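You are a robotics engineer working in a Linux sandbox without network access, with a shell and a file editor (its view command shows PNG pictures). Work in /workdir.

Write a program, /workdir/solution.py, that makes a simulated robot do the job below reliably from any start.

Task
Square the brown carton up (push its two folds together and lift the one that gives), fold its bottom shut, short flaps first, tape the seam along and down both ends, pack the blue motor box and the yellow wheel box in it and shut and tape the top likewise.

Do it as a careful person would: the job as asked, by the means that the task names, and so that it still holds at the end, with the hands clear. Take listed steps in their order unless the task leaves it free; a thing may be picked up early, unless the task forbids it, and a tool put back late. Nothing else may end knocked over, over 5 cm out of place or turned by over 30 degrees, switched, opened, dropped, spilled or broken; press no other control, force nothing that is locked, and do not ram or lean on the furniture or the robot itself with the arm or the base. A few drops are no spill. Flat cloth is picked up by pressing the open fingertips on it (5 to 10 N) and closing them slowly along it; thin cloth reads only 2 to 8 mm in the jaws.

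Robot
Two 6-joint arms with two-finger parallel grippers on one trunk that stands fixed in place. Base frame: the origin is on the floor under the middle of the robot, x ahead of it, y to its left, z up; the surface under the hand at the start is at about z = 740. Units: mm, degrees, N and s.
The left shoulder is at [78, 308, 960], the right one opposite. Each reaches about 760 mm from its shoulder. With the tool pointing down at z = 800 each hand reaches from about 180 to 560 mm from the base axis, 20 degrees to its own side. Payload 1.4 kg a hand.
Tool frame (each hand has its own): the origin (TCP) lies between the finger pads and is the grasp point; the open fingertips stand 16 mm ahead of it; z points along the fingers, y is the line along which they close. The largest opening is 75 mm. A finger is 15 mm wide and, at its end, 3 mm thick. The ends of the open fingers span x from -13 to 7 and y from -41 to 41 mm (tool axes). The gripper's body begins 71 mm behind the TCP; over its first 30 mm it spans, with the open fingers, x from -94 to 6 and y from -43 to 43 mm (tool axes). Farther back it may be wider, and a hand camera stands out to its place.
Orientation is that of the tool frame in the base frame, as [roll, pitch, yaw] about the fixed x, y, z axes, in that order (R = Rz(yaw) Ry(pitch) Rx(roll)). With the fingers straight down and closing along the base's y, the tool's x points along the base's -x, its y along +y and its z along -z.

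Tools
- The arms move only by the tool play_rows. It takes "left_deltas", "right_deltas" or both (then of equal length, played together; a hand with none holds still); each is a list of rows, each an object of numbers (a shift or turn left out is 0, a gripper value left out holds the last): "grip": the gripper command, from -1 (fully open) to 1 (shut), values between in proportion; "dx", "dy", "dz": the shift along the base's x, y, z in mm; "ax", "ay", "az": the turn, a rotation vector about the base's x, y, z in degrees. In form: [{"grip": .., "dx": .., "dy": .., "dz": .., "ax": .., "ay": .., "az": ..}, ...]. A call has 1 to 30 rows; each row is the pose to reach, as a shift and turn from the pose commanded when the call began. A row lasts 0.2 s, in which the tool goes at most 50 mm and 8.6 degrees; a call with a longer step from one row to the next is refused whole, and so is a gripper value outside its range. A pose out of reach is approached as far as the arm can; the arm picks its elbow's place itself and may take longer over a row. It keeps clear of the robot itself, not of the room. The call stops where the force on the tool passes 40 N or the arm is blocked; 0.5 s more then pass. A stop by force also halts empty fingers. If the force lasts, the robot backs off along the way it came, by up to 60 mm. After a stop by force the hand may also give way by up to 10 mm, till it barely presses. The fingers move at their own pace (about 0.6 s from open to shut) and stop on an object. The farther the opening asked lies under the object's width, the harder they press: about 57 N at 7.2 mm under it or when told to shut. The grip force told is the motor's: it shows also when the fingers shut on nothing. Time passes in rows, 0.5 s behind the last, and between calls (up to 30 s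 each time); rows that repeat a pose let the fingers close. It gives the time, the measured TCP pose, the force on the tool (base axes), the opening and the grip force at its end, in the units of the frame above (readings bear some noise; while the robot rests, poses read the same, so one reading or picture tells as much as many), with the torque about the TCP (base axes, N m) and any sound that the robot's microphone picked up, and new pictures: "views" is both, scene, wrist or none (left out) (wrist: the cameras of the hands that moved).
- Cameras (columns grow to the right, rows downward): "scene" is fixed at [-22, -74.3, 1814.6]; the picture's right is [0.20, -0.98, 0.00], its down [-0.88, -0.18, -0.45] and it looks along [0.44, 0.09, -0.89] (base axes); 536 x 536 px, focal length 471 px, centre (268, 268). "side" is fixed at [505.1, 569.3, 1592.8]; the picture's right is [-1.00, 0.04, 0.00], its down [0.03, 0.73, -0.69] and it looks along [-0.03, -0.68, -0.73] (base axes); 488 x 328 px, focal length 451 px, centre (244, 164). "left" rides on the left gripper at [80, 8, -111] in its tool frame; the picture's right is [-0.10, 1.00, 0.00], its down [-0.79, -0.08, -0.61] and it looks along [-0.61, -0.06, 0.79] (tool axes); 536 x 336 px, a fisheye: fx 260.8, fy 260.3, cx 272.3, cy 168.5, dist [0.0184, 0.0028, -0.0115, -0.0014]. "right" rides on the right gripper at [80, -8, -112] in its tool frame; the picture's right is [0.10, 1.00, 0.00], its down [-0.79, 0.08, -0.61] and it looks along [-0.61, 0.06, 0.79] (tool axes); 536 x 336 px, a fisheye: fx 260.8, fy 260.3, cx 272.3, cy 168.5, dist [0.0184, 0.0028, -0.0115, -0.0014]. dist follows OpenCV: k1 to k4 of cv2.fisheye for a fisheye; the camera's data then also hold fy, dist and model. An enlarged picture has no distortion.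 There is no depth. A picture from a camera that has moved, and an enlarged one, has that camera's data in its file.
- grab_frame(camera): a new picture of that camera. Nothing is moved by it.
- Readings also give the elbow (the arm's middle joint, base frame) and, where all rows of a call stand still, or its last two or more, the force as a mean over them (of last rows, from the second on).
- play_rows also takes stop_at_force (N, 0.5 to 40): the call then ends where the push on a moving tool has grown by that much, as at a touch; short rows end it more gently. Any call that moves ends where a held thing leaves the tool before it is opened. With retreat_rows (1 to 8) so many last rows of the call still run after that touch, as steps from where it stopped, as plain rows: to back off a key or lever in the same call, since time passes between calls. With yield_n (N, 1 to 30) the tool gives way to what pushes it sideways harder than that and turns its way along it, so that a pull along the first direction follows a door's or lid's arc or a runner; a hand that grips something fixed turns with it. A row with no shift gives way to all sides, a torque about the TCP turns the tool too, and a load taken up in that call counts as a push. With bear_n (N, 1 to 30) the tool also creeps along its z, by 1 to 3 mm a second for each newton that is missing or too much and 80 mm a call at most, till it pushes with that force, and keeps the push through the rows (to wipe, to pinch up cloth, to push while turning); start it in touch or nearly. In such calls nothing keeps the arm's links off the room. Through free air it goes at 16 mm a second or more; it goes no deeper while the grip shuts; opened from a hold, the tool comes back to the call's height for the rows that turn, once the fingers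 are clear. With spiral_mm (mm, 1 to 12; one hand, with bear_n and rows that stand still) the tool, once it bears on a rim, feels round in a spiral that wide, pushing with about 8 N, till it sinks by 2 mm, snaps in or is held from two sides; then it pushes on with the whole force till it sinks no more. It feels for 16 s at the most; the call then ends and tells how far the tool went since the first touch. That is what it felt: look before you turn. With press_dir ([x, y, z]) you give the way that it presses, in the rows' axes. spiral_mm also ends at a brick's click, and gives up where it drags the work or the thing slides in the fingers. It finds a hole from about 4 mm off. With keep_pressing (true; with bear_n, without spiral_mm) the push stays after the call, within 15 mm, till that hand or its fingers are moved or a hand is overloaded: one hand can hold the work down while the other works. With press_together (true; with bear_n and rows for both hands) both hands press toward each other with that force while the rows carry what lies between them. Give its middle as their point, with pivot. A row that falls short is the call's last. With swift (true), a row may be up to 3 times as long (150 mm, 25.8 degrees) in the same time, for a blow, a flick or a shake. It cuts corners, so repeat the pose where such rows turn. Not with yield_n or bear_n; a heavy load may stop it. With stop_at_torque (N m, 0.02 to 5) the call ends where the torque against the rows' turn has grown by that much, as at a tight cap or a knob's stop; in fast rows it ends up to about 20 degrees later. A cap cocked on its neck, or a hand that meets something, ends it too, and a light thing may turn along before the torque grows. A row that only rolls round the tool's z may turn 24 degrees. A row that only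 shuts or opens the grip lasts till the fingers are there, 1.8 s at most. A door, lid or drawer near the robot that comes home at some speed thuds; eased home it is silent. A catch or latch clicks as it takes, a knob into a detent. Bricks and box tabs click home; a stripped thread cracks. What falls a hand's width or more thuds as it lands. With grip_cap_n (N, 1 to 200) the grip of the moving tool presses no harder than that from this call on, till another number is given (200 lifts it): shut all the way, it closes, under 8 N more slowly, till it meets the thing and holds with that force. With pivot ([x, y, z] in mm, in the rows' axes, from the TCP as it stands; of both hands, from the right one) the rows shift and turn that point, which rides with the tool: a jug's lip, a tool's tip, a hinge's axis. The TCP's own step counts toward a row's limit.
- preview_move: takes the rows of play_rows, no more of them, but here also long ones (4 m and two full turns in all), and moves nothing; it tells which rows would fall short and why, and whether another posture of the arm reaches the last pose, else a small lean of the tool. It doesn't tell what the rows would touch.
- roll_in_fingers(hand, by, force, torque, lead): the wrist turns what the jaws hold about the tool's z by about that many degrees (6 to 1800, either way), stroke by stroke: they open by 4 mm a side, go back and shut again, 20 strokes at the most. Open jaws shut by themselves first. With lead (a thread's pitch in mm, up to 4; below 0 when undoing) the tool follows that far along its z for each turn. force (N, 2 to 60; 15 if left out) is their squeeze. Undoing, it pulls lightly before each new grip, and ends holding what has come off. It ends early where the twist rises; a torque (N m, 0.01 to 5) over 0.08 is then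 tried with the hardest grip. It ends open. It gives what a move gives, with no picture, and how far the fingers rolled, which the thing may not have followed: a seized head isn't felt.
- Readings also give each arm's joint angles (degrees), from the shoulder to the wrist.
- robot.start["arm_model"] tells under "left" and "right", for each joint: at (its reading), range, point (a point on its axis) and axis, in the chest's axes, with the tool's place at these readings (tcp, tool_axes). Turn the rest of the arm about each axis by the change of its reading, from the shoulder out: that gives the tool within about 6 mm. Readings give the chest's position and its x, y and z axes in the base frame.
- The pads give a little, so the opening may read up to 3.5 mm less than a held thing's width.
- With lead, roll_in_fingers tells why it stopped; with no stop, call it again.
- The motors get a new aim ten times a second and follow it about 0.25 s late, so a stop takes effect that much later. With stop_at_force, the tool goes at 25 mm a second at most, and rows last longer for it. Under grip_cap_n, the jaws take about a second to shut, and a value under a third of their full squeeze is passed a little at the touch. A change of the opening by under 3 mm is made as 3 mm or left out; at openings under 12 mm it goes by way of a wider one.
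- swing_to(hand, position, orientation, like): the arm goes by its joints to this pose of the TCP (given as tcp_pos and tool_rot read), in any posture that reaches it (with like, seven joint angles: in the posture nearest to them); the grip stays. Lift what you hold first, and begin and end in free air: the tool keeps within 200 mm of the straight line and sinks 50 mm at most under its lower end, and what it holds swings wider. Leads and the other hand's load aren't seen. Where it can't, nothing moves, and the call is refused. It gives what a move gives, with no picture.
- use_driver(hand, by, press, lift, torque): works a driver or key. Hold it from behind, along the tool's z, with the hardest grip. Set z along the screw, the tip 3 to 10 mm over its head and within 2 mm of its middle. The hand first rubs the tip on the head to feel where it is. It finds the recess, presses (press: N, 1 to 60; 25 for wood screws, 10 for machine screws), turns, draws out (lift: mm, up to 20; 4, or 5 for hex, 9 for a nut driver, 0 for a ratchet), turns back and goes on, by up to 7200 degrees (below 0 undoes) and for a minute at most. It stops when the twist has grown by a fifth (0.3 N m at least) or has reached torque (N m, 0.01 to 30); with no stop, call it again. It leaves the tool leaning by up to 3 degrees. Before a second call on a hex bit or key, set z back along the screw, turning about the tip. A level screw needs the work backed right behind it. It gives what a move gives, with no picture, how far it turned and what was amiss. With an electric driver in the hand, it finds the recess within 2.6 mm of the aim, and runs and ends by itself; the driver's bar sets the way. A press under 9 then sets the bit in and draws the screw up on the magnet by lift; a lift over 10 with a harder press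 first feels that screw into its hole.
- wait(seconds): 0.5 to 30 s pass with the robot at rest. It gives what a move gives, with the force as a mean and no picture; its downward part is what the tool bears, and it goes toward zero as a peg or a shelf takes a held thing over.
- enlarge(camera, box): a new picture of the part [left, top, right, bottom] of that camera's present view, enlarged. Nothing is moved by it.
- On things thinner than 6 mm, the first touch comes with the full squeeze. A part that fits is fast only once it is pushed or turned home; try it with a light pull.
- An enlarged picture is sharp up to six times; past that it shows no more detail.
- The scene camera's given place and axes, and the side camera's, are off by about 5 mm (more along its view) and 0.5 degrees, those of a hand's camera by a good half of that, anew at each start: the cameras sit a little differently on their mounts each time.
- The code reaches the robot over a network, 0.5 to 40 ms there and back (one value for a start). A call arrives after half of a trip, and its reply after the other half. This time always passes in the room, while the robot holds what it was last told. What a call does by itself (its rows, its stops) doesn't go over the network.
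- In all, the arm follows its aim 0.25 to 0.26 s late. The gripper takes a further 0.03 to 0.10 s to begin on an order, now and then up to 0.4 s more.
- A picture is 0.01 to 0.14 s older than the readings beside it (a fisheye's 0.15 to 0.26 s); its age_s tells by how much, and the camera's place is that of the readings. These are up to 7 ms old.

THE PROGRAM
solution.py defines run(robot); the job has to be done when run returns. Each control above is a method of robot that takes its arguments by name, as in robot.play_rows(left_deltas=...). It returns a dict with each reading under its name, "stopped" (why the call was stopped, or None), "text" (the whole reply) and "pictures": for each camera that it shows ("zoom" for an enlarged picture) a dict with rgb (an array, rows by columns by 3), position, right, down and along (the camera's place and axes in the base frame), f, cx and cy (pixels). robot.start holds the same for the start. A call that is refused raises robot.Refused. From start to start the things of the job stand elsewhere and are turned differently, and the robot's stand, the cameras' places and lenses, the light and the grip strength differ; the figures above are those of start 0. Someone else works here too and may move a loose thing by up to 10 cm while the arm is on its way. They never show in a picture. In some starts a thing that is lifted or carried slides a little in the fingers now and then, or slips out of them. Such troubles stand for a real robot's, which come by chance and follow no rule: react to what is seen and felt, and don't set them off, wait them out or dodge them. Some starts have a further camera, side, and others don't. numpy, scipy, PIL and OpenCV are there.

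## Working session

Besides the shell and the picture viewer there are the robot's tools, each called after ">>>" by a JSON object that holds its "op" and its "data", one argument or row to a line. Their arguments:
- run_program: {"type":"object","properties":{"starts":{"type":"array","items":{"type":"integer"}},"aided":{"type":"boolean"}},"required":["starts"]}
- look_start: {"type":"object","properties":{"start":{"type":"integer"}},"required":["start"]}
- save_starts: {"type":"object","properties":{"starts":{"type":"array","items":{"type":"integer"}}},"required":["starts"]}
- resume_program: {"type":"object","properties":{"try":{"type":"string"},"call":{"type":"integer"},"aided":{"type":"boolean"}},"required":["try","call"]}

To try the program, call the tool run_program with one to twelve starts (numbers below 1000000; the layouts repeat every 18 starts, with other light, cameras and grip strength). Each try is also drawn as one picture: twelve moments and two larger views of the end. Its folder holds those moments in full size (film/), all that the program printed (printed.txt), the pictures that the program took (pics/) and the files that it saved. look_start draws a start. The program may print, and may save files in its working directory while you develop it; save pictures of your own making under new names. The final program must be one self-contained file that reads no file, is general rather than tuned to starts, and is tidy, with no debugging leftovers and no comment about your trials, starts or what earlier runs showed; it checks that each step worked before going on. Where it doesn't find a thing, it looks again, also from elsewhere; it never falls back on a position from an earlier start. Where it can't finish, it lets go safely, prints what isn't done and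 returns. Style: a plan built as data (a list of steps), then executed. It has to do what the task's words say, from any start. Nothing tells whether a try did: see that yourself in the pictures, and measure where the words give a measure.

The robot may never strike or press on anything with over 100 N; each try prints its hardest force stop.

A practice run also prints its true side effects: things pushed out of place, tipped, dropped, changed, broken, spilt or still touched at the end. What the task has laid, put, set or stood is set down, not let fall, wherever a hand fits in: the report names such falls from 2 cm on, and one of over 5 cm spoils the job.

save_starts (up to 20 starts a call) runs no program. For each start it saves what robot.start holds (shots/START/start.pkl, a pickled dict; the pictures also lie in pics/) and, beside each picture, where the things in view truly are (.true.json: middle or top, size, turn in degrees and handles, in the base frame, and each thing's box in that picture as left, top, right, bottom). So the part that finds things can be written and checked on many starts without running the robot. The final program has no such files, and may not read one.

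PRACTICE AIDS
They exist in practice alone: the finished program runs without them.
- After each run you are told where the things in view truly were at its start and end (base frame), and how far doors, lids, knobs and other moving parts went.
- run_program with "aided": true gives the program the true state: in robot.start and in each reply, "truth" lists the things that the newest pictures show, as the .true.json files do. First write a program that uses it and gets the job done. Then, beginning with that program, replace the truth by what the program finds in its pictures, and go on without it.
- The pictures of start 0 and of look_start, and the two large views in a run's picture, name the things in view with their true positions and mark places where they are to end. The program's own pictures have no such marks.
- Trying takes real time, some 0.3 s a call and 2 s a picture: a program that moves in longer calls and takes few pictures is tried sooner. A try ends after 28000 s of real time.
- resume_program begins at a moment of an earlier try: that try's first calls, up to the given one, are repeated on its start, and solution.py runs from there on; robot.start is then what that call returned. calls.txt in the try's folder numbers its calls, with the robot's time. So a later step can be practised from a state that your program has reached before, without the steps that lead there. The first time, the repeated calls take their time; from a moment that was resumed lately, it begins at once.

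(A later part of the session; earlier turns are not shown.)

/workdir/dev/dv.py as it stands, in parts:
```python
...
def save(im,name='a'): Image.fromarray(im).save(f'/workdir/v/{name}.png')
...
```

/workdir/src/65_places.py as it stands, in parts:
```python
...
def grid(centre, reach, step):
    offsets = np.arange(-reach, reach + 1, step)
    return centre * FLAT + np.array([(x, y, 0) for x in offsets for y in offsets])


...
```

```bash
cd /workdir; cat src/50_things.py src/60_strokes.py
```

```text
# ------------------------------------------------------------------------------------------- things

HALF_LONG, HALF_WIDE, CARD, FLAP = 120.0, 85.0, 4.0, 86.0     # inside, to the hinges
WALL = 94.0                                                    # between a short wall's two hinges
RIM = {'bottom': TABLE + FLAP + CARD - 1 + WALL, 'top': TABLE + CARD + 1 + WALL}


class Placed:
    """A thing with a centre on the floor plan and a yaw, which is the way of its long axis."""

    @property
    def along(self):
        return heading(self.yaw)

    @property
    def across(self):
        return heading(self.yaw - 90)

    def at(self, along=0.0, across=0.0, height=0.0):
        return self.centre + along * self.along + across * self.across + (TABLE + height) * UP


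class Sleeve(namedtuple('Sleeve', 'centre yaw angle'), Placed):
    """The carton lying on a long wall, whose middle is the centre. Its long axis points to the left;
    the short walls stand at an angle, 2 when it is flat and 90 when it is square."""
    BREADTH = 2 * FLAP + WALL + 2 * CARD

    def corner(self, end, raised):
        """A crease: end is 1 for the left one and -1 for the right one."""
        return self.at(end * HALF_LONG, 0, CARD) + raised * 2 * HALF_WIDE * mix(-self.along, UP, self.angle)

    def bulk(self):
        lean, height = 2 * HALF_WIDE * cos(self.angle), 2 * HALF_WIDE * sin(self.angle) + 2 * CARD
        return [block(self.at(-lean / 2, 0, height / 2), self.yaw,
                      2 * (HALF_LONG + CARD) + abs(lean), self.BREADTH, height)]


class Carton(namedtuple('Carton', 'centre yaw end short long', defaults=(0.0, 0.0)), Placed):
    """The squared carton, standing with its bottom or top end up. Its long axis points to the left;
    short and long are the angles of the upper flaps."""

    @property
    def rim(self):
        return RIM[self.end]

    @property
    def lid(self):
        return self.centre + UP * (self.rim + 2 * CARD)

    def hinge(self, kind, side):
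        """Middle of an upper flap's hinge, and the level direction in which the flap folds."""
        if kind == 'short':
            return self.centre + side * HALF_LONG * self.along + self.rim * UP, -side * self.along
        return self.centre + side * HALF_WIDE * self.across + (self.rim + CARD) * UP, -side * self.across

    def solids(self):
        parts = []
        for kind, breadth, angle in (('short', 2 * HALF_WIDE, self.short), ('long', 2 * HALF_LONG, self.long)):
            for side in (1, -1):
                hinge, inward = self.hinge(kind, side)
                drop = hinge[2] - TABLE
                parts.append(Solid(hinge - inward * CARD / 2 - UP * drop / 2, axes(UP, inward),
                                   vec(CARD / 2, breadth / 2 + CARD, drop / 2)))
                R = axes(mix(UP, inward, angle), mix(UP, inward, angle + 90))
                parts.append(Solid(hinge + R @ vec(-CARD / 2, 0, FLAP / 2), R, vec(CARD, breadth - 6, FLAP) / 2))
        return parts

    def shaft(self):
        """The open carton as a well with thick sides."""
        height = self.rim + CARD + FLAP - TABLE
        return [block(hinge * FLAT - inward * 50 + UP * (TABLE + height / 2), bearing(inward), 100, 400, height)
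                for kind in ('short', 'long') for hinge, inward in (self.hinge(kind, side) for side in (1, -1))]

    def bulk(self):
        height = self.rim + 2 * CARD + FLAP * max(cos(self.long), cos(self.short), 0) - TABLE
        return [block(self.centre + UP * (TABLE + height / 2), self.yaw,
                      2 * (HALF_LONG + CARD), 2 * (HALF_WIDE + CARD), height)]


class Box(namedtuple('Box', 'centre yaw lengths'), Placed):
    def bulk(self):
        return [block(self.centre + UP * (TABLE + self.lengths[2] / 2), self.yaw, *self.lengths)]


BOXES = {'blue motor box': (85.0, 52.0, 48.0), 'yellow wheel box': (75.0, 50.0, 40.0)}

# The tape gun in its own frame: x from the handle to the head, z along the roll's axle.
GUN_HEIGHT = TABLE + 29
BOSS = TABLE + 69                                              # height of the TCP on the roll's boss
HUB, ROLLER, GUN_MASS = vec(36, 8.5, 0), vec(141.5, -50.5, 0), vec(25, 0, 0)
GUN_GRIP, GUN_TOOL = vec(-38, -17, -3), axes(mix(-UP, vec(1, 0, 0), 15), vec(1, 0, 0))
GUN_WEIGHT, GUN_WIDTH = 4.0, 22.0


def in_hand(point):
    """A point of the held gun in the tool frame."""
    return (point - GUN_GRIP) @ GUN_TOOL


GUN_LOAD = np.array([(*in_hand(vec(x, y, z)), r) for x, y, z, r in (
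    (-138, -17, -3, 19), (-105, -17, -3, 19), (-72, -17, -3, 19), (36, 8.5, 0, 56), (90, -25, 0, 34),
    (141.5, -50.5, -18, 12), (141.5, -50.5, 18, 12))])


class Gun(namedtuple('Gun', 'centre yaw')):
    """The tape gun, lying on its side."""

    def place(self, point):
        return self.centre + UP * GUN_HEIGHT + turn(UP * self.yaw) @ point

    def bulk(self):
        return [block(self.place(vec(*middle)), self.yaw, *lengths) for middle, lengths in (
            ((36, 8.5, -2), (104, 104, 54)), ((-88, -17, -5), (130, 24, 44)), ((115, -35, 0), (80, 56, 56)))]


class Bench(namedtuple('Bench', 'foot inward')):
    """The table, given by the middle of the board's foot and the way from the front edge to it."""
    BOARD, DEPTH, LENGTH = 400.0, 600.0, 1200.0

    def inset(self, points):
        """How far points lie behind the table's front edge."""
        return dot((points - self.foot) * FLAT, self.inward) + self.BOARD

    def margin(self, points):
        """How far points lie from the nearest edge of the table."""
        aside = np.abs(dot(points - self.foot, np.cross(UP, self.inward)))
        return np.minimum(np.minimum(self.inset(points), self.DEPTH - self.inset(points)), self.LENGTH / 2 - aside)

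    def bulk(self):
        R = axes(mix(UP, self.inward, 20), self.inward)
        behind = self.foot + self.inward * (self.DEPTH - self.BOARD + 110)
        return [Solid(self.foot + UP * TABLE + R @ vec(30, 0, 140), R, vec(32, 214, 145)),
                block(behind + UP * 1000, bearing(self.inward), 200, 3000, 2000)]


# ------------------------------------------------------------------------------------------ strokes
# Each function plans one manipulation for the things as they stand, and moves nothing.

def leaning(hand, at, z):
    """A tool orientation with the camera turned towards the arm's mount, or down."""
    return axes(z, unit((MOUNT[hand] - at) * FLAT) - 0.8 * UP)


def outward(hand, at):
    return unit((at - MOUNT[hand]) * FLAT)


def total(strokes):
    return sum(stroke.cost for stroke in strokes.values())


def between(start, goal):
    """The poses of a thing on its way over the table."""
    count = 2 + int(max(abs(goal.yaw - start.yaw) / 15, size(goal.centre - start.centre) / 60))
    return [start._replace(centre=start.centre * (1 - u) + goal.centre * u, yaw=start.yaw * (1 - u) + goal.yaw * u)
            for u in np.linspace(0, 1, count)]


def slide_stroke(room, hand, poses, spot):
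    """Shut finger tips press on a spot of the flat carton and take it along through its poses."""
    points = [pose.at(*spot, 2 * CARD) for pose in poses]
    drag = 3 * unit(points[-1] - points[0])
    moves = [(points[0] + 60 * UP, 0 * UP), (points[0] + 14 * UP, 0 * UP), (points[0], -7 * UP)] \
        + [(point, drag - 7 * UP) for point in points[1:]] + [(points[-1], -4 * UP), (points[-1] + 50 * UP, 0 * UP)]
    return aim(hand, [Station(at, leaning(hand, at, -UP), push) for at, push in moves], room, vec(2, 0, 16),
               lean=(14, 14, 110), rounds=5)


def anvil_stroke(room, flat, force=15):
    """The shut left fingers stand on the table and stop the left fold."""
    R = axes(mix(-UP, -flat.along, 35), -flat.across)
    moves = [(25, 60, 0, 0), (16, 20, 0, 0), (16, 0, 0, 3), (3, 0, 0, 3), (3, 0, force, 5), (3, 0, 3, 3),
             (30, 6, 0, 0), (70, 60, 0, 0)]
    return aim('left', [Station(flat.at(HALF_LONG + gap, 0, rise), R, -push * flat.along - down * UP)
                        for gap, rise, push, down in moves], room, vec(2, 0, 14), lean=(0, 45, 20), drift=0, rounds=6)


# Angle of the short walls, how far the finger is inside the arc of the fold, force along the arc.
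RAISING = [(15, 0, 3), (30, 0, 2), (45, 4, 2), (65, 10, 2), (85, 20, 2), (102, 28, 2), (118, 30, 2), (131, 30, 3)]


def raise_stroke(room, flat, force=15):
    """The edge of the right hand's outer pad pushes the right fold, lifts it and carries it over."""
    R = axes(mix(-UP, flat.along, 22), -flat.across)
    fold = flat.corner(-1, 1) * FLAT + TABLE * UP
    stations = [Station(fold - gap * flat.along + rise * UP, R, push * flat.along - down * UP, WIDEST)
                for gap, rise, push, down in ((25, 60, 0, 0), (14, 20, 0, 0), (14, 0, 0, 3), (14, 11, 0, 0),
                                              (0, 11, 1, 0), (0, 20, force, -0.5))]
    for angle, inside, push in RAISING:
        at = flat._replace(angle=angle).corner(-1, 1) - inside * UP
        stations.append(Station(at, R, push * flat.along, WIDEST))
    stations += [Station(flat._replace(angle=angle).corner(-1, 1) + rise * UP - gap * flat.along, R, width=WIDEST)
                 for angle, gap, rise in ((110, 5, -20), (92, 15, 0), (90, 30, 40))]
    return aim('right', stations, room, vec(2, -WIDEST / 2, 16), lean=(0, 30, 12), drift=1, rounds=6)


def couple_strokes(room, carton, yaw):
    """Two finger tips push on opposite walls, off their middles, and so turn the carton."""
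    way = np.sign(yaw - carton.yaw)
    steps = np.linspace(carton.yaw, yaw, 2 + int(abs(yaw - carton.yaw) / 12))

    def station(hand, long_wall, angle, gap=0, rise=0):
        now, side = carton._replace(yaw=angle), SIDE[hand]
        if long_wall:
            inward = -side * way * now.across
            at = side * 92 * now.along - inward * (HALF_WIDE + CARD + 3 + gap)
        else:
            inward = -side * now.along
            at = -side * way * 60 * now.across - inward * (HALF_LONG + CARD + 3 + gap)
        at = carton.centre + at + UP * (carton.rim - 25 + rise)
        return Station(at, leaning(hand, at, inward + 0.7 * outward(hand, at) - UP), 0.5 * inward, 0, now.solids())

    moves = [(steps[0], 45, 30), (steps[0], 20)] + [(angle,) for angle in steps] + [(yaw, 20), (yaw, 45, 30)]
    return min(({hand: aim(hand, [station(hand, long_wall, *move) for move in moves], room, lean=(50, 50, 110))
                 for hand in SIDE} for long_wall in (False, True)), key=total)


def swing_strokes(room, pins):
    """Two finger tips hold the carton by its end walls like an axle. Pins are (point, yaw, gap, force)."""
    strokes = {}
    for hand, side in SIDE.items():
        stations = []
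        for at, yaw, gap, force in pins:
            inward = -side * heading(yaw)
            stations.append(Station(at - inward * (HALF_LONG + CARD + 2 + gap),
                                    axes(inward, -heading(yaw - 90)), force * inward))
        strokes[hand] = aim(hand, stations, room, lean=(14, 14, 120), rounds=14)
    return strokes


# Angle of the flap, distance from the hinge, gap, force, tilt of the tool.
SHORT_FOLD = [(0, 125, 25, 0, 25), (0, 68, 14, 0, 25), (0, 68, 0, 0, 25), (15, 68, 0, 2.5, 25), (30, 68, 0, 2.5, 25),
              (45, 66, 0, 2.5, 25), (60, 62, 0, 2.5, 25), (75, 58, 0, 3, 25), (90, 52, 0, 3, 25),
              (107, 48, 0, 4, 20), (125, 48, 0, 5, 10), (140, 48, 0, 6, 5), (152, 48, 0, 6, 0)]
SHORT_LEAVE = [(107, 48, 0, 0, 20), (70, 55, 0, 0, 25), (25, 115, 0, 0, 25)]


def short_strokes(room, carton):
    """The edge of one pad folds each short flap in, and on past level so that it stays there.
    At the top the boxes lie under the left one, which therefore stops sooner."""
    strokes = {}
    for hand, side in SIDE.items():
        hinge, inward = carton.hinge('short', side)
        stations = []
        for k, (angle, reach, gap, force, tilt) in enumerate(SHORT_FOLD + SHORT_LEAVE):
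            if carton.end == 'top' and hand == 'left' and angle > 115:
                angle, force, tilt = 115, 5, 15
            normal = mix(UP, inward, angle + 90)
            at = hinge + reach * mix(UP, inward, angle) - (CARD + gap) * normal - 18 * carton.across
            pitch = np.interp(at[2] - carton.rim, (0, 70), (0, 15))
            R = axes(mix(mix(-UP, inward, tilt), carton.across, pitch), -carton.across)
            shape = carton._replace(short=angle if k < len(SHORT_FOLD) else max(angle, 85))
            stations.append(Station(at, R, force * normal, 40, shape.solids()))
        strokes[hand] = aim(hand, stations, room, vec(0, 20 * side, 16), lean=(14, 25, 25))
    return strokes


LONG_FOLD = [(0, 70, 55, 0), (0, 64, 20, 0), (0, 64, 0, 0), (8, 65, 0, 4), (20, 67, 0, 4.5), (33, 68, 0, 4.5),
             (46, 66, 0, 4.5), (60, 63, 0, 4.5), (75, 60, 0, 4.5), (91, 55, 0, 6), (91, 55, 0, 15)]
LONG_LEAVE = [(60, 60, 0, 0), (35, 80, 0, 0), (10, 100, 30, 0)]


def long_stroke(room, carton, hand, shift=0):
    """Shut finger tips fold a long flap in, and keep to their own side of the seam."""
    between = block(carton.centre + UP * (carton.rim + 330), carton.yaw, 500, 10, 500)
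    hinge, inward = carton.hinge('long', SIDE[hand])
    stations = []
    for k, (angle, reach, gap, force) in enumerate(LONG_FOLD + LONG_LEAVE):
        normal = mix(UP, inward, angle + 90)
        at = hinge + reach * mix(UP, inward, angle) - (CARD + 3 + gap) * normal + shift * carton.along
        shape = carton._replace(short=90, long=angle if k < len(LONG_FOLD) else max(angle, 53))
        stations.append(Station(at, leaning(hand, at, inward + 0.5 * outward(hand, at) - UP), force * normal, 0,
                                shape.solids() + [between]))
    return aim(hand, stations, room, lean=(35, 35, 110))


def hold_stroke(room, carton):
    """One left finger keeps its short flap down near the hinge, while the other one braces the carton
    against the push of the right hand."""
    hinge, inward = carton.hinge('short', 1)
    at = hinge + 26 * inward + (HALF_WIDE + CARD) * carton.across + UP * CARD
    moves = [(110, 70, 18, 0, 0), (35, 20, 18, 0, 0), (18, 0, 15, 0, 0), (-2, 0, 15, 8, 0)] \
        + [(-2, 0, min(gap, 15), 8, force * cos(angle)) for angle, _, gap, force in LONG_FOLD[1:]]
    return aim('left', [Station(at + UP * rise - inward * back + carton.across * gap, axes(mix(-UP, inward, 45), -UP),
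                                -down * UP - brace * carton.across, 50) for rise, back, gap, down, brace in moves],
               room, vec(7, 25, 16), lean=(0, 15, 0), drift=0, rounds=4)


def steady_strokes(room, carton):
    """The left hand holds the long flaps down for taping: first with a finger on each flap, then,
    once the tape holds the far half, with shut fingers beside the seam."""
    def stations(moves, across, swing, pitch, width):
        R = axes(mix(-UP, -mix(carton.along, carton.across, swing), pitch), -UP)
        return [Station(carton.lid + s * carton.along + across * carton.across + rise * UP, R, -force * UP, width)
                for s, rise, force in moves]

    point = vec(7, 0, 16)
    return (aim('left', stations([(30, 90, 0), (30, 40, 2), (30, 0, 5), (30, 0, 18), (30, 0, 3), (35, 25, 0)],
                                 0, 0, 55, WIDEST), room, point, lean=(0, 8, 0), drift=0, rounds=4),
            aim('left', stations([(30, 25, 0), (10, 0, 2), (10, 0, 18), (10, 0, 0), (20, 60, 0)],
                                 68, 45, 65, 0), room, point, lean=(12, 12, 15), drift=0, rounds=5))


# The roller's way: place along the seam, height over the lid, direction of the surface (0 far wall,
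# 90 lid, 180 near wall), force, attitude of the gun, pull, distance of the roller's axle.
TAPE_FAR = [(-160, -30, 0, 0, 355, 0, 12), (-144, -60, 0, 0, 356, 0, 12), (-124, -60, 0, 0, 356, 0, 12),
            (-124, -60, 0, 5, 356, 0, 12), (-124, -8, 0, 5, 356, 1, 12)] \
    + [(-116, -8, k, 5 + k / 45, 356 - k / 15, 1, 20) for k in range(15, 91, 15)] \
    + [(-70, 0, 90, 7, 347, 1, 12), (-25, 0, 90, 7, 345, 1, 12)]
TAPE_NEAR = [(40, 0, 90, 7, 332, 1, 12), (105, 0, 90, 7, 320, 1, 12), (116, 0, 90, 4, 318, 1, 12),
             (138, 0, 90, 4, 316, 1, 12), (124, -16, 180, 0, 315, 1, 12), (124, -16, 180, 5, 315, 1, 12),
             (124, -62, 180, 5, 314, 1, 12)]
TAPE_CUT = [(124, -62, 180, 5, 326, 0, 12), (124, -62, 180, 5, 336, 0, 12), (124, -62, 180, 0, 336, 0, 12),
            (150, -50, 180, 0, 332, 0, 12), (160, 20, 180, 0, 330, 0, 12)]


def tape_stroke(room, carton):
    """The gun rolls the tape up the far wall, along the seam and down the near wall, and tilts to cut."""
    along, axle = carton.along, -carton.across
    stations = []
    for s, z, surface, force, attitude, pull, radius in TAPE_FAR + TAPE_NEAR + TAPE_CUT:
        normal, head = mix(-along, UP, surface), mix(-UP, along, attitude)
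        R = np.column_stack([head, np.cross(axle, head), axle]) @ GUN_TOOL
        stations.append(Station(carton.lid + s * along + z * UP + radius * normal, R,
                                pull * mix(UP, along, surface) - force * normal, GUN_WIDTH))
    return aim('right', stations, room, in_hand(ROLLER), load=GUN_LOAD, weight=(in_hand(GUN_MASS), GUN_WEIGHT))


def gun_stroke(room, gun, held):
    """The right hand comes down on the gun's handle, or rises from it with the gun."""
    R = turn(UP * gun.yaw) @ GUN_TOOL
    return aim('right', [Station(gun.place(GUN_GRIP) + UP * rise, R, width=45) for rise in (70, 12, 0)], room, 0 * UP,
               weight=(in_hand(GUN_MASS), GUN_WEIGHT) if held else None)


def drag_stroke(room, gun, goal):
    """The right hand takes the lying gun by the boss of its roll and drags it to another place."""
    path = between(gun, goal)
    moves = [(gun, 70, 50), (gun, 18, 50), (gun, -4, 50)] + [(pose, 1, 27) for pose in path] + [(goal, 70, 50)]
    midway = path[len(path) // 2]
    facing = bearing(MOUNT['right'] - midway.place(HUB)) - midway.yaw
    return aim('right', [Station(pose.place(HUB) * FLAT + UP * (BOSS + rise), axes(-UP, heading(facing + pose.yaw)),
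                                 width=width) for pose, rise, width in moves],
               room, 0 * UP, lean=(0, 0, 110), drift=0, rounds=6)
```

```bash
cd /workdir; cat src/65_places.py src/70_job.py dev/head.py dev/mk2.sh dev/dv2.py dev/places.py
```

```text
# ------------------------------------------------------------------------------------------- places
# Where the work is done, chosen so that both arms reach it and have room.

def radius(hand, at):
    return size((at - MOUNT[hand]) * FLAT)


def over(value, limit):
    return np.maximum(value - limit, 0) ** 2


def grid(centre, reach, step):
    offsets = np.arange(-reach, reach + 1, step)
    return centre * FLAT + np.array([(x, y, 0) for x in offsets for y in offsets])


def outline(solids):
    """Points all over the floor plan of some blocks."""
    spread = np.array([(x, y, 0) for x in np.linspace(-1, 1, 7) for y in np.linspace(-1, 1, 5)])
    return np.vstack([centre + (spread * half) @ R.T for centre, R, half in solids])


def square_yaw(at):
    """The yaw at which the two ends of the carton are equally well within reach."""
    return bearing(outward('left', at) + outward('right', at)) + 88


def work_place(room, bench):
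    """The centre at which the carton is to stand, and its yaw for taping."""
    spots = grid(vec(480, -70, 0), 150, 15)
    rough = 0.06 * over(135, bench.inset(spots)) + 0.006 * over(radius('left', spots), 490) \
        + 0.006 * over(radius('right', spots), 480) + 0.05 * over(455, spots[:, 0]) + 0.002 * over(bench.inset(spots), 200)
    options = []
    for k in np.argsort(rough)[:24]:
        for skew in (-18, -10, -3, 4):
            yaw = bearing(MOUNT['left'] - spots[k]) + skew
            strokes = [tape_stroke(room, Carton(spots[k], yaw, end)) for end in RIM]
            options.append((rough[k] + sum(stroke.cost for stroke in strokes) + 0.08 * (skew - 2) ** 2, k, yaw))
    _, k, yaw = min(options)
    return spots[k], yaw


def opening_place(room, bench, work, flat):
    """Where the flat carton is to lie while it is squared up and lifted."""
    options = []
    for centre in grid(work + vec(0, 45, 0), 105, 15):
        for skew in (-8, -4, 0, 4):
            sleeve = flat._replace(centre=centre, yaw=square_yaw(centre) + skew)
            left, right = sleeve.corner(1, 0), sleeve.corner(-1, 1)
            cost = 0.1 * skew ** 2 + 0.0006 * size(centre - work) ** 2 + 0.0002 * size(centre - flat.centre) ** 2 \
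                + 0.05 * over(60, bench.inset(left)) + 0.05 * over(105, bench.inset(centre)) \
                + 0.01 * over(radius('left', left), 590) + 0.02 * over(330, radius('right', right)) \
                + 0.02 * over(400, centre[0]) + 0.1 * over(30, distance(outline(sleeve.bulk()), room).min()) \
                + 0.02 * over(110, distance(right + 40 * UP, room))
            options.append((cost, len(options), sleeve))
    return min((cost + anvil_stroke(room, sleeve).cost + raise_stroke(room, sleeve).cost, k, sleeve)
               for cost, k, sleeve in sorted(options)[:24:3])[2]


def gun_place(room, bench, work, gun):
    """A place near the gun's own at which it lies so that the right hand can pick it up for taping."""
    options = []
    for hub in grid(gun.place(HUB), 160, 40):
        for skew in (65, 80, 95, 110):
            yaw = bearing(hub - MOUNT['right']) + skew
            goal = Gun(hub - turn(UP * yaw) @ HUB, yaw)
            way = outline([solid for pose in between(gun, goal) for solid in pose.bulk()])
            cost = 0.0004 * size(hub - gun.place(HUB) * FLAT) ** 2 + 0.002 * (yaw - gun.yaw) ** 2 \
                + 0.05 * over(90, bench.margin(hub)) + 0.1 * over(25, distance(way, room).min()) \
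                + 0.02 * over(240, size((outline(goal.bulk()) - work) * FLAT).min()) \
                + 0.01 * over(290, radius('right', goal.place(GUN_GRIP))) + 0.01 * over(radius('right', hub), 430)
            options.append((cost, len(options), goal))
    options = [(cost + gun_stroke(room, goal, False).cost, k, goal) for cost, k, goal in sorted(options)[:60]]
    return min((cost + drag_stroke(room, gun, goal).cost, k, goal) for cost, k, goal in sorted(options)[:8])[2]


# ---------------------------------------------------------------------------------------------- job

class Job:
    def __init__(self, robot):
        self.hands = Hands(robot)
        self.bench = self.carton = self.gun = None
        self.boxes = {}
        self.load = {hand: () for hand in SIDE}

    # ---- moving about

    def room(self, without=()):
        things = [self.bench, self.gun, *self.boxes.values()]
        return TRUNK + [solid for thing in things if thing is not None and not any(thing is w for w in without)
                        for solid in thing.bulk()]

    def travel(self, goals):
        """Brings the hands through free air to their joint angles, one after the other."""
        hands = self.hands
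        room = self.room() + self.carton.bulk()
        options = []
        for order in (list(goals), list(goals)[::-1])[:len(goals)]:
            q = {hand: hands.q(hand) for hand in SIDE}
            legs = []
            for hand in order:
                other = arm_solids(OTHER[hand], q[OTHER[hand]], hands.width(OTHER[hand]))
                legs.append((hand, *route(hand, q[hand], goals[hand], room + other, hands.width(hand), self.load[hand])))
                q[hand] = goals[hand]
            options.append((min(clear for _, _, clear in legs), legs))
            if options[-1][0] > 12:
                break
        clear, legs = max(options, key=lambda option: option[0])
        self.log('route', round(clear))
        if clear < -3:
            raise Trouble('no free way for the arm')
        for hand, path, _ in legs:
            hands.follow({hand: path[2::2]}, pace=35)

    def checked(self, strokes):
        self.log('margins', {hand: (round(s.margin), round(s.cost)) for hand, s in strokes.items()})
        if min(stroke.margin for stroke in strokes.values()) < -3:
            raise Trouble('the hands cannot reach there')
        return strokes

    def start(self, strokes, width):
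        """Sets the jaws and goes to the first station of the strokes."""
        self.checked(strokes)
        self.hands.jaws(strokes, width)
        self.travel({hand: stroke.q[0] for hand, stroke in strokes.items()})

    def play(self, strokes, first, last=None, pace=10, rest=0):
        self.hands.follow({hand: stroke.q[first:last] for hand, stroke in strokes.items()}, pace, rest)

    # ---- turning the carton

    def couple(self, yaw):
        strokes = couple_strokes(self.room(), self.carton, yaw)
        self.start(strokes, 0)
        self.play(strokes, 1)
        self.carton = self.carton._replace(yaw=yaw)

    # ---- boxes

    def grasp_strokes(self, box, hand, flip, pitch, offset, room):
        """The open jaws come down over the box's width, pitched about their own line."""
        R = turn(UP * (box.yaw + flip)) @ axes(-UP, vec(1, 0, 0)) @ turn(vec(0, pitch, 0))
        at = box.centre + UP * (TABLE + box.lengths[2] - 8) + heading(box.yaw + flip) * offset
        stations = [Station(at - R[:, 2] * back + UP * rise, R, width=WIDEST, solids=box.bulk())
                    for back, rise in ((50, 40), (35, 0), (0, 0), (0, 15), (0, 90))]
        return aim(hand, stations, room, 0 * UP, lean=(25, 0, 25), drift=0, loath=0.06, rounds=5)

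    @staticmethod
    def box_load(box, pitch, offset):
        R = axes(-UP, vec(1, 0, 0)) @ turn(vec(0, pitch, 0))
        return np.array([(*(vec(s - offset, 0, 8 - box.lengths[2] / 2) @ R), 32) for s in (-20, 20)])

    def pack_stroke(self, carton, box, hand, flip, pitch, offset, first):
        """Sets a box down beside the carton's middle line; the first one is then pushed to the wall."""
        R = turn(UP * (carton.yaw + flip)) @ axes(-UP, vec(1, 0, 0)) @ turn(vec(0, pitch, 0))
        at = carton.centre + 14 * carton.along + heading(carton.yaw + flip) * offset \
            + UP * (TABLE + 2 * CARD + box.lengths[2] - 8)
        width = box.lengths[1]
        moves = [(12 if first else -14, rise, width + 10) for rise in (205, 150, 100, 50, 10, -2)]
        if first:
            moves += [(12, 34, width + 10), (-26, 34, 0), (-26, 8, 0), (28, 8, 0), (15, 40, 0)]
        moves += [(0 if first else -14, rise, moves[-1][2]) for rise in (100, 185)]
        return aim(hand, [Station(at + carton.across * side + UP * rise, R, width=opening, solids=carton.shaft(),
                                  loose=np.interp(rise, (50, 205), (0, 1)))
                          for side, rise, opening in moves], self.room([box]), 0 * UP, lean=(28, 28, 0), drift=0, rounds=4)

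    def pack_plan(self, carton, box, first):
        plans = []
        for hand in SIDE:
            for pitch in (0, -8, 8, 16):
                for offset in (0, -14, 14):
                    pack = min((self.pack_stroke(carton, box, hand, flip, pitch, offset, first) for flip in (0, 180)),
                               key=lambda stroke: stroke.cost)
                    plans.append((pack.cost + 0.02 * offset ** 2, hand, pitch, offset, pack))
        plans.sort(key=lambda plan: plan[0])
        best = None
        for cost, hand, pitch, offset, pack in plans:
            if best and cost > best[0] or pack.margin < -3:
                continue
            for flip in (0, 180):
                grasp = self.grasp_strokes(box, hand, flip, pitch, offset, self.room([box]) + carton.bulk())
                if best is None or cost + grasp.cost < best[0]:
                    best = cost + grasp.cost, hand, grasp, pack, self.box_load(box, pitch, offset), pitch, offset
        return best

    def pack(self, name, first):
        box = self.boxes[name]
        cost, hand, grasp, pack, load, pitch, offset = self.pack_plan(self.carton, box, first)
        self.log(name, hand, pitch, offset)
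        self.start({hand: grasp}, WIDEST)
        self.play({hand: grasp}, 1, 3)
        self.hands.jaws([hand], 0, grip_cap_n=20)
        self.st('gripped', [hand])
        del self.boxes[name]
        self.load[hand] = load
        self.play({hand: grasp}, 3, rest=2)
        self.st('lifted', [hand])
        self.checked({hand: pack})
        self.travel({hand: pack.q[0]})
        self.play({hand: pack}, 1, 6)
        self.st('down', [hand])
        self.peek()
        self.hands.jaws([hand], box.lengths[1] + 10)
        self.load[hand] = ()
        if first:
            self.play({hand: pack}, 6, 7)
            self.hands.jaws([hand], 0)
        self.play({hand: pack}, 6 + first)


# ===== dev =====
import json
from PIL import Image
np.set_printoptions(precision=1,suppress=True,linewidth=170)
class Count:
    def __init__(s,r): s.r=r; s.n=BASE; s.start=r.start; s.Refused=getattr(r,'Refused',Exception); s.T={}; s.tr(r.start)
    def tr(s,r):
        for t in r.get('truth') or []: s.T[t['name']]=t
    def __getattr__(s,k):
        f=getattr(s.r,k)
        def g(**kw):
            s.n+=1; r=f(**kw); s.tr(r); return r
        return g
class Dev(Job):
    def __init__(s,robot):
        s.r=Count(robot); super().__init__(s.r); s.k=0; s.cl=[]
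        if CMD: s.hands.told={h:(np.array(c[0]),np.array(c[1])) for h,c in CMD.items()}
        send=s.hands.send
        def wrapped(*a,**k):
            try: send(*a,**k)
            finally:
                s.cl.append((s.r.n,{h:(c[0].tolist(),c[1].tolist()) for h,c in s.hands.told.items()})); json.dump(s.cl,open('cmd.json','w'))
        s.hands.send=wrapped
        s.cl.append((s.r.n,{h:(c[0].tolist(),c[1].tolist()) for h,c in s.hands.told.items()})); json.dump(s.cl,open('cmd.json','w'))
    def log(s,*a): print('  ',*a)
    def st(s,tag,hs=SIDE):
        o=f'[{s.r.n}] {tag}'
        for h in hs:
            p,R=s.hands.pose(h); c=s.hands.told[h]
            o+=f" |{h[0]} p{p} e{p-c[0]} F{np.array(s.hands.read[h+'_contact_force'])} w{s.hands.width(h):.1f}"
        print(o,s.hands.heard); s.hands.heard=''
    def shot(s,cam,at,sz=500):
        if cam not in CAMS: return
        c=CAMS[cam]; d=np.asarray(at,float)-c['position']; z=d@c['along']; px=np.array([c['cx']+c['f']*(d@c['right'])/z,c['cy']+c['f']*(d@c['down'])/z])
        H,W=c['hw']; hs=min(sz/2*c['f']/z,H/2-1); px=np.clip(px,[hs,hs],[W-hs,H-hs])
        p=s.r.enlarge(camera=cam,box=[int(px[0]-hs),int(px[1]-hs),int(px[0]+hs),int(px[1]+hs)])['pictures']['zoom']
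        s.k+=1; Image.fromarray(p['rgb']).save(f'x{s.k:02d}_{cam[:2]}.png')
    def peek(s,at=None,sz=500,cams=('side','scene')):
        if at is None: at=s.carton.centre+UP*860
        s.r.T={}
        for c in cams: s.shot(c,at,sz)
        T=s.r.T; i=T.get('brown carton inside',{})
        print(f'  [{s.r.n}]',' '.join(''.join(w[0] for w in k.split()[2:])+':%d'%t['now'] for k,t in sorted(T.items()) if 'now' in t),'in',i.get('top'),i.get('yaw'),'front',*[T.get('brown carton',{}).get(k) for k in('centre','tilt')],*[(k[0],T[k]['centre'],T[k]['yaw']) for k in BOXES if k in T])
#!/bin/bash
# mk2.sh EXP START [RUN CALL]: solution.py = src/*.py + dev/head.py + dev/EXP.py
cd /workdir
python3 - <<Q > /tmp/cams.py
import pickle,json,glob,os
s=pickle.load(open('shots/$2/start.pkl','rb'))
print('CAMS={')
for c in ('scene','side'):
    if c not in s['pictures']: continue
    p=s['pictures'][c]
    print(repr(c),':dict(',','.join(f"{k}=np.array({p[k].tolist()})" for k in ('position','right','down','along')),f",f={p['f']},cx={p['cx']},cy={p['cy']},hw={p['rgb'].shape[:2]}),")
print('}')
call=int('0$4'); cmd=None
if '$3':
    f=glob.glob('runs/$3_*')[0]+'/cmd.json'
    if os.path.exists(f):
        L=[e for e in json.load(open(f)) if e[0]<=call]
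        if L: cmd=L[-1][1]
print('BASE=',call); print('CMD=',cmd)
Q
cat src/*.py /tmp/cams.py dev/head.py dev/$1.py > solution.py
import sys,pickle,json,glob,os,time
for _f in sorted(glob.glob('/workdir/src/*.py')): exec(compile(open(_f).read(),_f,'exec'))
from PIL import Image
_s=open('/workdir/dev/dv.py').read(); exec(_s[_s.index('from PIL'):])
if 'project' not in globals(): exec(open('/workdir/dev/cam.py').read())
def layout(i):
    T=truth(i); ins=T['brown carton inside']; yaw=ins['yaw']%180
    for n,off in (('brown carton',0),('brown carton left wall',-35),('brown carton back wall',170),('brown carton right wall',205)):
        if n in T: c=vec(*T[n]['centre'][:2],0)+heading(yaw)*off; break
    B={0:(669,-372,-132),1:(668,-528,-132),2:(543,-440,-136),3:(679,-20,-90),4:(595,-90,-88),5:(586,-445,-135),6:(657,-480,-135),7:(779,0,-90),8:(551,-480,-135),9:(729,0,-90),10:(480,-409,-135),11:(498,-383,-135),12:(480,-409,-135),13:(697,55,-90),14:(445,-445,-135),15:(621,-409,-135),16:(657,-445,-135),17:(705,20,-90)}[i%18]
    inward=heading(B[2]+90); bench=Bench(vec(B[0],B[1],0)-46*inward,inward)
    g=T.get('red tape gun',{'centre':[225,-590],'yaw':-32}); gun=Gun(vec(*g['centre'][:2],0),g['yaw'])
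    boxes={k:Box(vec(*T[k]['centre'][:2],0),T[k]['yaw'],BOXES[k]) for k in BOXES}
    return bench,Sleeve(c,yaw,2),gun,boxes
exec(open('/workdir/dev/dv2.py').read())
def px(p): return np.stack([(500-p[...,1])/4,(900-p[...,0])/4],-1).astype(np.int32)
def draw(im,solids,col,t=1):
    for c,R,h in solids:
        P=c+(np.array([(a,b,k) for a in(-1,1) for b in(-1,1) for k in (-1,1)])*h)@R.T
        cv2.polylines(im,[cv2.convexHull(px(P))],True,col,t)
def base(b):
    im=np.full((260,350,3),40,np.uint8); t=np.cross(UP,b.inward)
    cv2.fillConvexPoly(im,px(np.array([b.foot+b.inward*u+t*v for u,v in((-400,-600),(200,-600),(200,600),(-400,600))])),(110,110,110))
    draw(im,TRUNK,(0,0,0),2); draw(im,b.bulk()[:1],(255,255,255),2)
    cv2.circle(im,tuple(px(MOUNT['right'])),540//4,(0,120,0),1)
    return im
if __name__=='__main__':
  for i in eval(sys.argv[1]):
    b,f,g,bx=layout(i); room=TRUNK+b.bulk(); t=time.time()
    W,psi=work_place(room,b); t1=time.time(); o=opening_place(room+g.bulk(),b,W,f); t2=time.time(); G=gun_place(room,b,W,g)
    print(i,'W',W[:2],round(psi),'in',round(b.inset(W)),'tape',[round(tape_stroke(room,Carton(W,psi,e)).margin) for e in RIM],'open',o.centre[:2],round(o.yaw),round(anvil_stroke(room,o).margin),round(raise_stroke(room+g.bulk(),o).margin),'gun',G.centre[:2],round(G.yaw),round(gun_stroke(room,G,0).margin),round(drag_stroke(room,g,G).margin),'t %.1f %.1f %.1f'%(t1-t,t2-t1,time.time()-t2),flush=True)
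    im=base(b); draw(im,f.bulk(),(150,100,50)); draw(im,o.bulk(),(255,170,80),2); draw(im,g.bulk(),(150,0,0)); draw(im,G.bulk(),(255,60,60),2)
    draw(im,Carton(W,psi,'top').bulk(),(0,255,255))
    for x,c in zip(bx.values(),((60,90,255),(255,255,0))): draw(im,x.bulk(),c,2)
    pickle.dump((label(im,i),tuple(W),psi,tuple(o),tuple(G)),open(f'/tmp/pl{i}.pkl','wb'))
```

```bash
cd /workdir; sed -i 's/\bgrid(/lattice(/g' src/65_places.py; (python3 dev/places.py "range(9)" > /tmp/a.txt 2>&1 &  python3 dev/places.py "range(9,18)" > /tmp/b.txt 2>&1; wait); sleep 5; cat /tmp/a.txt /tmp/b.txt; cat dev/dv.py dev/cam.py; cat dev/f1.py dev/f3.py dev/f4.py
```

```text
0 W [495. -85.] 135 in 125 tape [42, 36] open [ 465. -100.] 75 12 14 gun [ 184.4 -561. ] 8 35 30 t 1.0 1.4 0.7
1 W [ 540. -175.] 132 in 115 tape [21, 29] open [ 510. -190.] 71 12 12 gun [ 184.5 -612.2] 3 31 27 t 1.0 1.4 0.7
2 W [465. -70.] 135 in 126 tape [43, 38] open [450. -70.] 74 14 24 gun [  60.7 -583.9] -18 33 33 t 1.0 1.3 0.7
3 W [450. -10.] 139 in 217 tape [42, 21] open [405. 125.] 100 33 20 gun [ 415.9 -408.6] 54 28 24 t 1.0 1.4 0.7
4 W [435. -40.] 120 in 288 tape [26, 10] open [375.  50.] 93 37 21 gun [ 384.3 -468.6] 43 29 25 t 0.9 1.2 0.6
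5 W [ 480. -100.] 133 in 127 tape [42, 35] open [480. -85.] 72 12 22 gun [ 145.5 -557.8] 1 37 23 t 0.9 1.3 0.7
6 W [ 510. -160.] 131 in 116 tape [36, 30] open [ 480. -190.] 71 12 12 gun [ 177.  -590.4] 4 33 29 t 0.9 1.2 0.7
7 W [465. -10.] 140 in 132 tape [45, 39] open [465.  95.] 97 29 16 gun [ 481.6 -382.6] 59 25 11 t 0.9 1.2 0.7
8 W [ 480. -100.] 133 in 127 tape [42, 35] open [ 450. -115.] 73 12 13 gun [  69.4 -582.1] -16 35 29 t 0.9 1.2 0.6
9 W [450. -10.] 139 in 167 tape [42, 26] open [420. 110.] 98 33 17 gun [ 474.6 -405.9] 56 25 14 t 1.0 1.4 0.8
10 W [450. -10.] 139 in 143 tape [42, 26] open [510.  80.] 87 17 18 gun [  38.8 -588.1] -22 29 12 t 0.9 1.3 0.7
11 W [450. -10.] 139 in 148 tape [42, 26] open [525.  95.] 88 16 11 gun [ -13.1 -570.2] -33 17 12 t 0.9 1.3 0.7
12 W [450. -10.] 139 in 143 tape [42, 26] open [510.  80.] 87 17 18 gun [  38.8 -588.1] -22 29 12 t 1.0 1.4 0.7
13 W [450. -10.] 139 in 199 tape [42, 26] open [405.  80.] 92 30 23 gun [ 454.2 -374.2] 60 26 11 t 0.9 1.3 0.6
14 W [450. -10.] 139 in 142 tape [42, 26] open [495.  50.] 84 18 23 gun [   4.4 -557.5] 0 25 23 t 0.9 1.3 0.6
15 W [ 480. -100.] 133 in 128 tape [42, 35] open [ 465. -100.] 71 12 21 gun [ 181.6 -566.3] 7 35 24 t 0.9 1.3 0.7
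16 W [ 510. -130.] 133 in 119 tape [38, 33] open [ 540. -100.] 71 12 23 gun [ 255.5 -517.5] 24 35 33 t 0.9 1.3 0.7
17 W [450. -10.] 139 in 191 tape [42, 26] open [405.  65.] 94 36 23 gun [ 491.5 -365. ] 61 24 2 t 0.9 1.3 0.7
import sys,pickle,json,glob,os
exec(open('/workdir/dev/kin.py').read()); exec(open('/workdir/dev/cam.py').read())
from PIL import Image
np.set_printoptions(precision=1,suppress=True,linewidth=170)
def start(i): return pickle.load(open(f'/workdir/shots/{i}/start.pkl','rb'))
def truth(i):
    T={}
    for j in (i,i%18,i%18+18):
        for f in glob.glob(f'/workdir/shots/{j}/pics/*.true.json'):
            for t in json.load(open(f))['things']: T.setdefault(t['name'],t)
    return T
def loadpic(path):
    p=json.load(open(path[:-4]+'.json'))
    for k in ('position','right','down','along','dist'):
        if k in p: p[k]=np.array(p[k])
    p['rgb']=np.array(Image.open(path).convert('RGB')); return p
def grid(ims,n,size=None):
    if size: ims=[cv2.resize(i,size,interpolation=cv2.INTER_AREA) for i in ims]
    h=max(i.shape[0] for i in ims); w=max(i.shape[1] for i in ims)
    ims=[np.pad(i,((0,h-i.shape[0]),(0,w-i.shape[1]),(0,0))) for i in ims]
    while len(ims)%n: ims.append(ims[0]*0)
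    return np.vstack([np.hstack(ims[r:r+n]) for r in range(0,len(ims),n)])
def save(im,name='a'): Image.fromarray(im).save(f'/workdir/v/{name}.png')
def label(im,t): cv2.putText(im,str(t),(5,18),0,0.6,(255,255,0),2); return im
def topview(p,z,x0=-200,x1=1000,y0=-800,y1=800,s=3.0):
    X,Y=np.meshgrid(np.arange(x1,x0,-s),np.arange(y1,y0,-s),indexing='ij')
    im=sample(p,np.stack([X,Y,X*0+z],-1)).copy()
    for x in range(int(np.ceil(x0/100))*100,x1+1,100):
        for y in range(int(np.ceil(y0/100))*100,y1+1,100):
            cv2.circle(im,(int((y1-y)/s),int((x1-x)/s)),2 if (x==0 or y==0) else 1,(255,0,0) if (x==0 or y==0) else (0,255,255),-1)
    return im
def lastrun(k=1): return sorted(glob.glob('/workdir/runs/*'),key=lambda d:int(os.path.basename(d).split('_')[0]))[-k]
def lastzoom(k=-1,run=None): return loadpic(sorted(glob.glob((run or lastrun())+'/pics/*zoom.png'))[k])
def plane(p,o,ex,ey,xr,yr,s=4,step=10):
    X,Y=np.meshgrid(np.arange(*xr,1/s),np.arange(yr[1],yr[0],-1/s))
    im=sample(p,o+X[...,None]*ex+Y[...,None]*ey).copy(); im=np.clip(im*1.4,0,255).astype(np.uint8)
    for x in range(int(np.ceil(xr[0]/step))*step,xr[1],step):
        for y in range(int(np.ceil(yr[0]/step))*step,yr[1],step):
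            cv2.circle(im,(int((x-xr[0])*s),int((yr[1]-y)*s)),2 if (x==0 or y==0) else 1,(255,0,0) if (x==0 or y==0) else (0,255,255),-1)
    return im
import cv2


def project(pic, pts):
    """Pixels of base-frame points in a picture, and their depth."""
    d = np.asarray(pts, float) - pic['position']
    x, y, z = d @ pic['right'], d @ pic['down'], d @ pic['along']
    if pic.get('model') == 'fisheye':
        r = np.hypot(x, y) + 1e-9
        a = np.arctan2(r, z)
        k = pic['dist']
        a = a * (1 + k[0] * a ** 2 + k[1] * a ** 4 + k[2] * a ** 6 + k[3] * a ** 8)
        x, y = x * a / r, y * a / r
    else:
        x, y = x / np.maximum(z, 1e-3), y / np.maximum(z, 1e-3)
    return np.stack([pic['cx'] + pic['f'] * x - 0.5, pic['cy'] + pic.get('fy', pic['f']) * y - 0.5], -1), z


def rays(pic, px):
    px = np.asarray(px, float)
    x = (px[..., 0] + 0.5 - pic['cx']) / pic['f']
    y = (px[..., 1] + 0.5 - pic['cy']) / pic.get('fy', pic['f'])
    z = np.ones_like(x)
    if pic.get('model') == 'fisheye':
        r = np.hypot(x, y) + 1e-9
        a, k = r.copy(), pic['dist']
        for _ in range(8):
            a = r / (1 + k[0] * a ** 2 + k[1] * a ** 4 + k[2] * a ** 6 + k[3] * a ** 8)
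        x, y, z = x / r * np.sin(a), y / r * np.sin(a), np.cos(a)
    d = x[..., None] * pic['right'] + y[..., None] * pic['down'] + z[..., None] * pic['along']
    return d / np.linalg.norm(d, axis=-1, keepdims=True)


def on_level(pic, px, z):
    d = rays(pic, px)
    return pic['position'] + d * ((z - pic['position'][2]) / d[..., 2])[..., None]


def sample(pic, pts, image=None):
    px, depth = project(pic, pts)
    px[depth <= 0] = -9
    px = px.astype(np.float32)
    return cv2.remap(pic['rgb'] if image is None else image, px[..., 0], px[..., 1], cv2.INTER_LINEAR)
def run(robot):
    j=Dev(robot); H=j.hands
    j.bench=Bench(vec(683,0,0),vec(1,0,0)); j.carton=Carton(vec(429,14,0),159,'bottom',90,90)
    j.boxes={'blue motor box':Box(vec(545,365,0),-132,BOXES['blue motor box']),'yellow wheel box':Box(vec(311,380,0),75,BOXES['yellow wheel box'])}
    H.shift({'left':UP*120},15)
    g=Gun(vec(475,-389,0),90); R=turn(UP*90)@GUN_TOOL; p=g.place(GUN_GRIP)
    load=np.column_stack([(GUN_BALLS[:,:3]-GUN_GRIP)@GUN_TOOL,GUN_BALLS[:,3]]); w=((GUN_MASS-GUN_GRIP)@GUN_TOOL,4.0)
    j.load['right']=load
    s={'right':aim('right',[Station(p+UP*h,R,width=22) for h in (70,10,-6)],[],point=0*UP,weight=w)}
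    j.travel({'right':s['right'].q[0]}); j.play(s,1,pace=8)
    H.follow({'right':joints('right',p,R)[0]}); H.jaws(['right'],45); H.shift({'right':UP*90},20); j.load['right']=(); j.gun=g
    j.couple(90); j.st('coupled'); j.peek()
    C=j.carton.centre; n=j.carton.across
    P=C-n*15+UP*(876-40)
    pins=[(P+UP*30,90,50,0),(P,90,18,0),(P,90,0,0),(P,90,0,5),(P+UP*40,90,0,5),(P*FLAT+UP*900,90,0,5),(P*FLAT+UP*835,90,0,5),(P*FLAT+UP*835,90,0,0),(P*FLAT+UP*835,90,20,0),(P*FLAT+UP*865,90,50,0)]
    s=j.swing_strokes(j.carton,pins); j.start(s,0); j.play(s,1,4,pace=6,rest=2); j.st('pinched'); j.peek()
    j.play(s,4,5,pace=5); j.st('up'); j.peek()
    j.play(s,5,6,pace=5); j.st('up'); j.peek(cams=['side']); H.wait(0.5); j.peek(cams=['side']); H.wait(3); j.peek()
    j.play(s,6,7,pace=5); j.st('down'); j.peek()
    j.play(s,7); j.peek()
def run(robot):
    j=Dev(robot); H=j.hands
    j.bench=Bench(vec(683,0,0),vec(1,0,0)); j.carton=Carton(vec(389,10,0),92,'top'); j.gun=Gun(vec(480,-388,0),88)
    j.boxes={'blue motor box':Box(vec(545,365,0),-132,BOXES['blue motor box']),'yellow wheel box':Box(vec(311,380,0),75,BOXES['yellow wheel box'])}
    j.pack('blue motor box',True); j.peek(); j.pack('yellow wheel box',False); j.peek()
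    s,n=j.short_strokes(j.carton); j.start(s,40); j.play(s,1,n,pace=8); j.peek(); H.wait(10); j.play(s,n,pace=15); j.peek()
    j.carton=j.carton._replace(short=72)
    j.couple(159); j.peek()
def run(robot):
    j=Dev(robot); H=j.hands
    j.bench=Bench(vec(683,0,0),vec(1,0,0)); c=j.carton=Carton(vec(407,1,0),159,'top',68); j.gun=Gun(vec(480,-388,0),88)
    room=j.room(); n=len(LONG_FOLD)
    hold={'left':hold_stroke(room,c)}; R={'right':long_stroke(room,c,'right',80)}; L={'left':long_stroke(room,c,'left',60)}
    j.start(hold,50); j.start(R,0); j.play(hold,1,4,pace=8); j.st('hold')
    for a,b in((1,3),(3,5),(5,7),(7,n)):
        H.follow({'left':hold['left'].q[3+a:3+b],'right':R['right'].q[a:b]},6); j.st('right'); j.peek(cams=['scene'])
    H.follow({'left':hold['left'].q[2::-1]},15); j.start(L,0)
    j.play(L,1,5,pace=6); j.st('left'); j.peek(cams=['scene'])
    j.play(L,5,n-1,pace=6); j.st('left'); j.peek(cams=['scene'])
    H.wait(10); j.play({**L,**R},n,pace=15); j.peek(cams=['scene'])
```

```bash
cd /workdir; python3 - <<'E'
exec(open('/workdir/dev/dv2.py').read())
save(grid([pickle.load(open(f'/tmp/pl{i}.pkl','rb'))[0] for i in range(18)],5))
E
```

```text
(no output)
```

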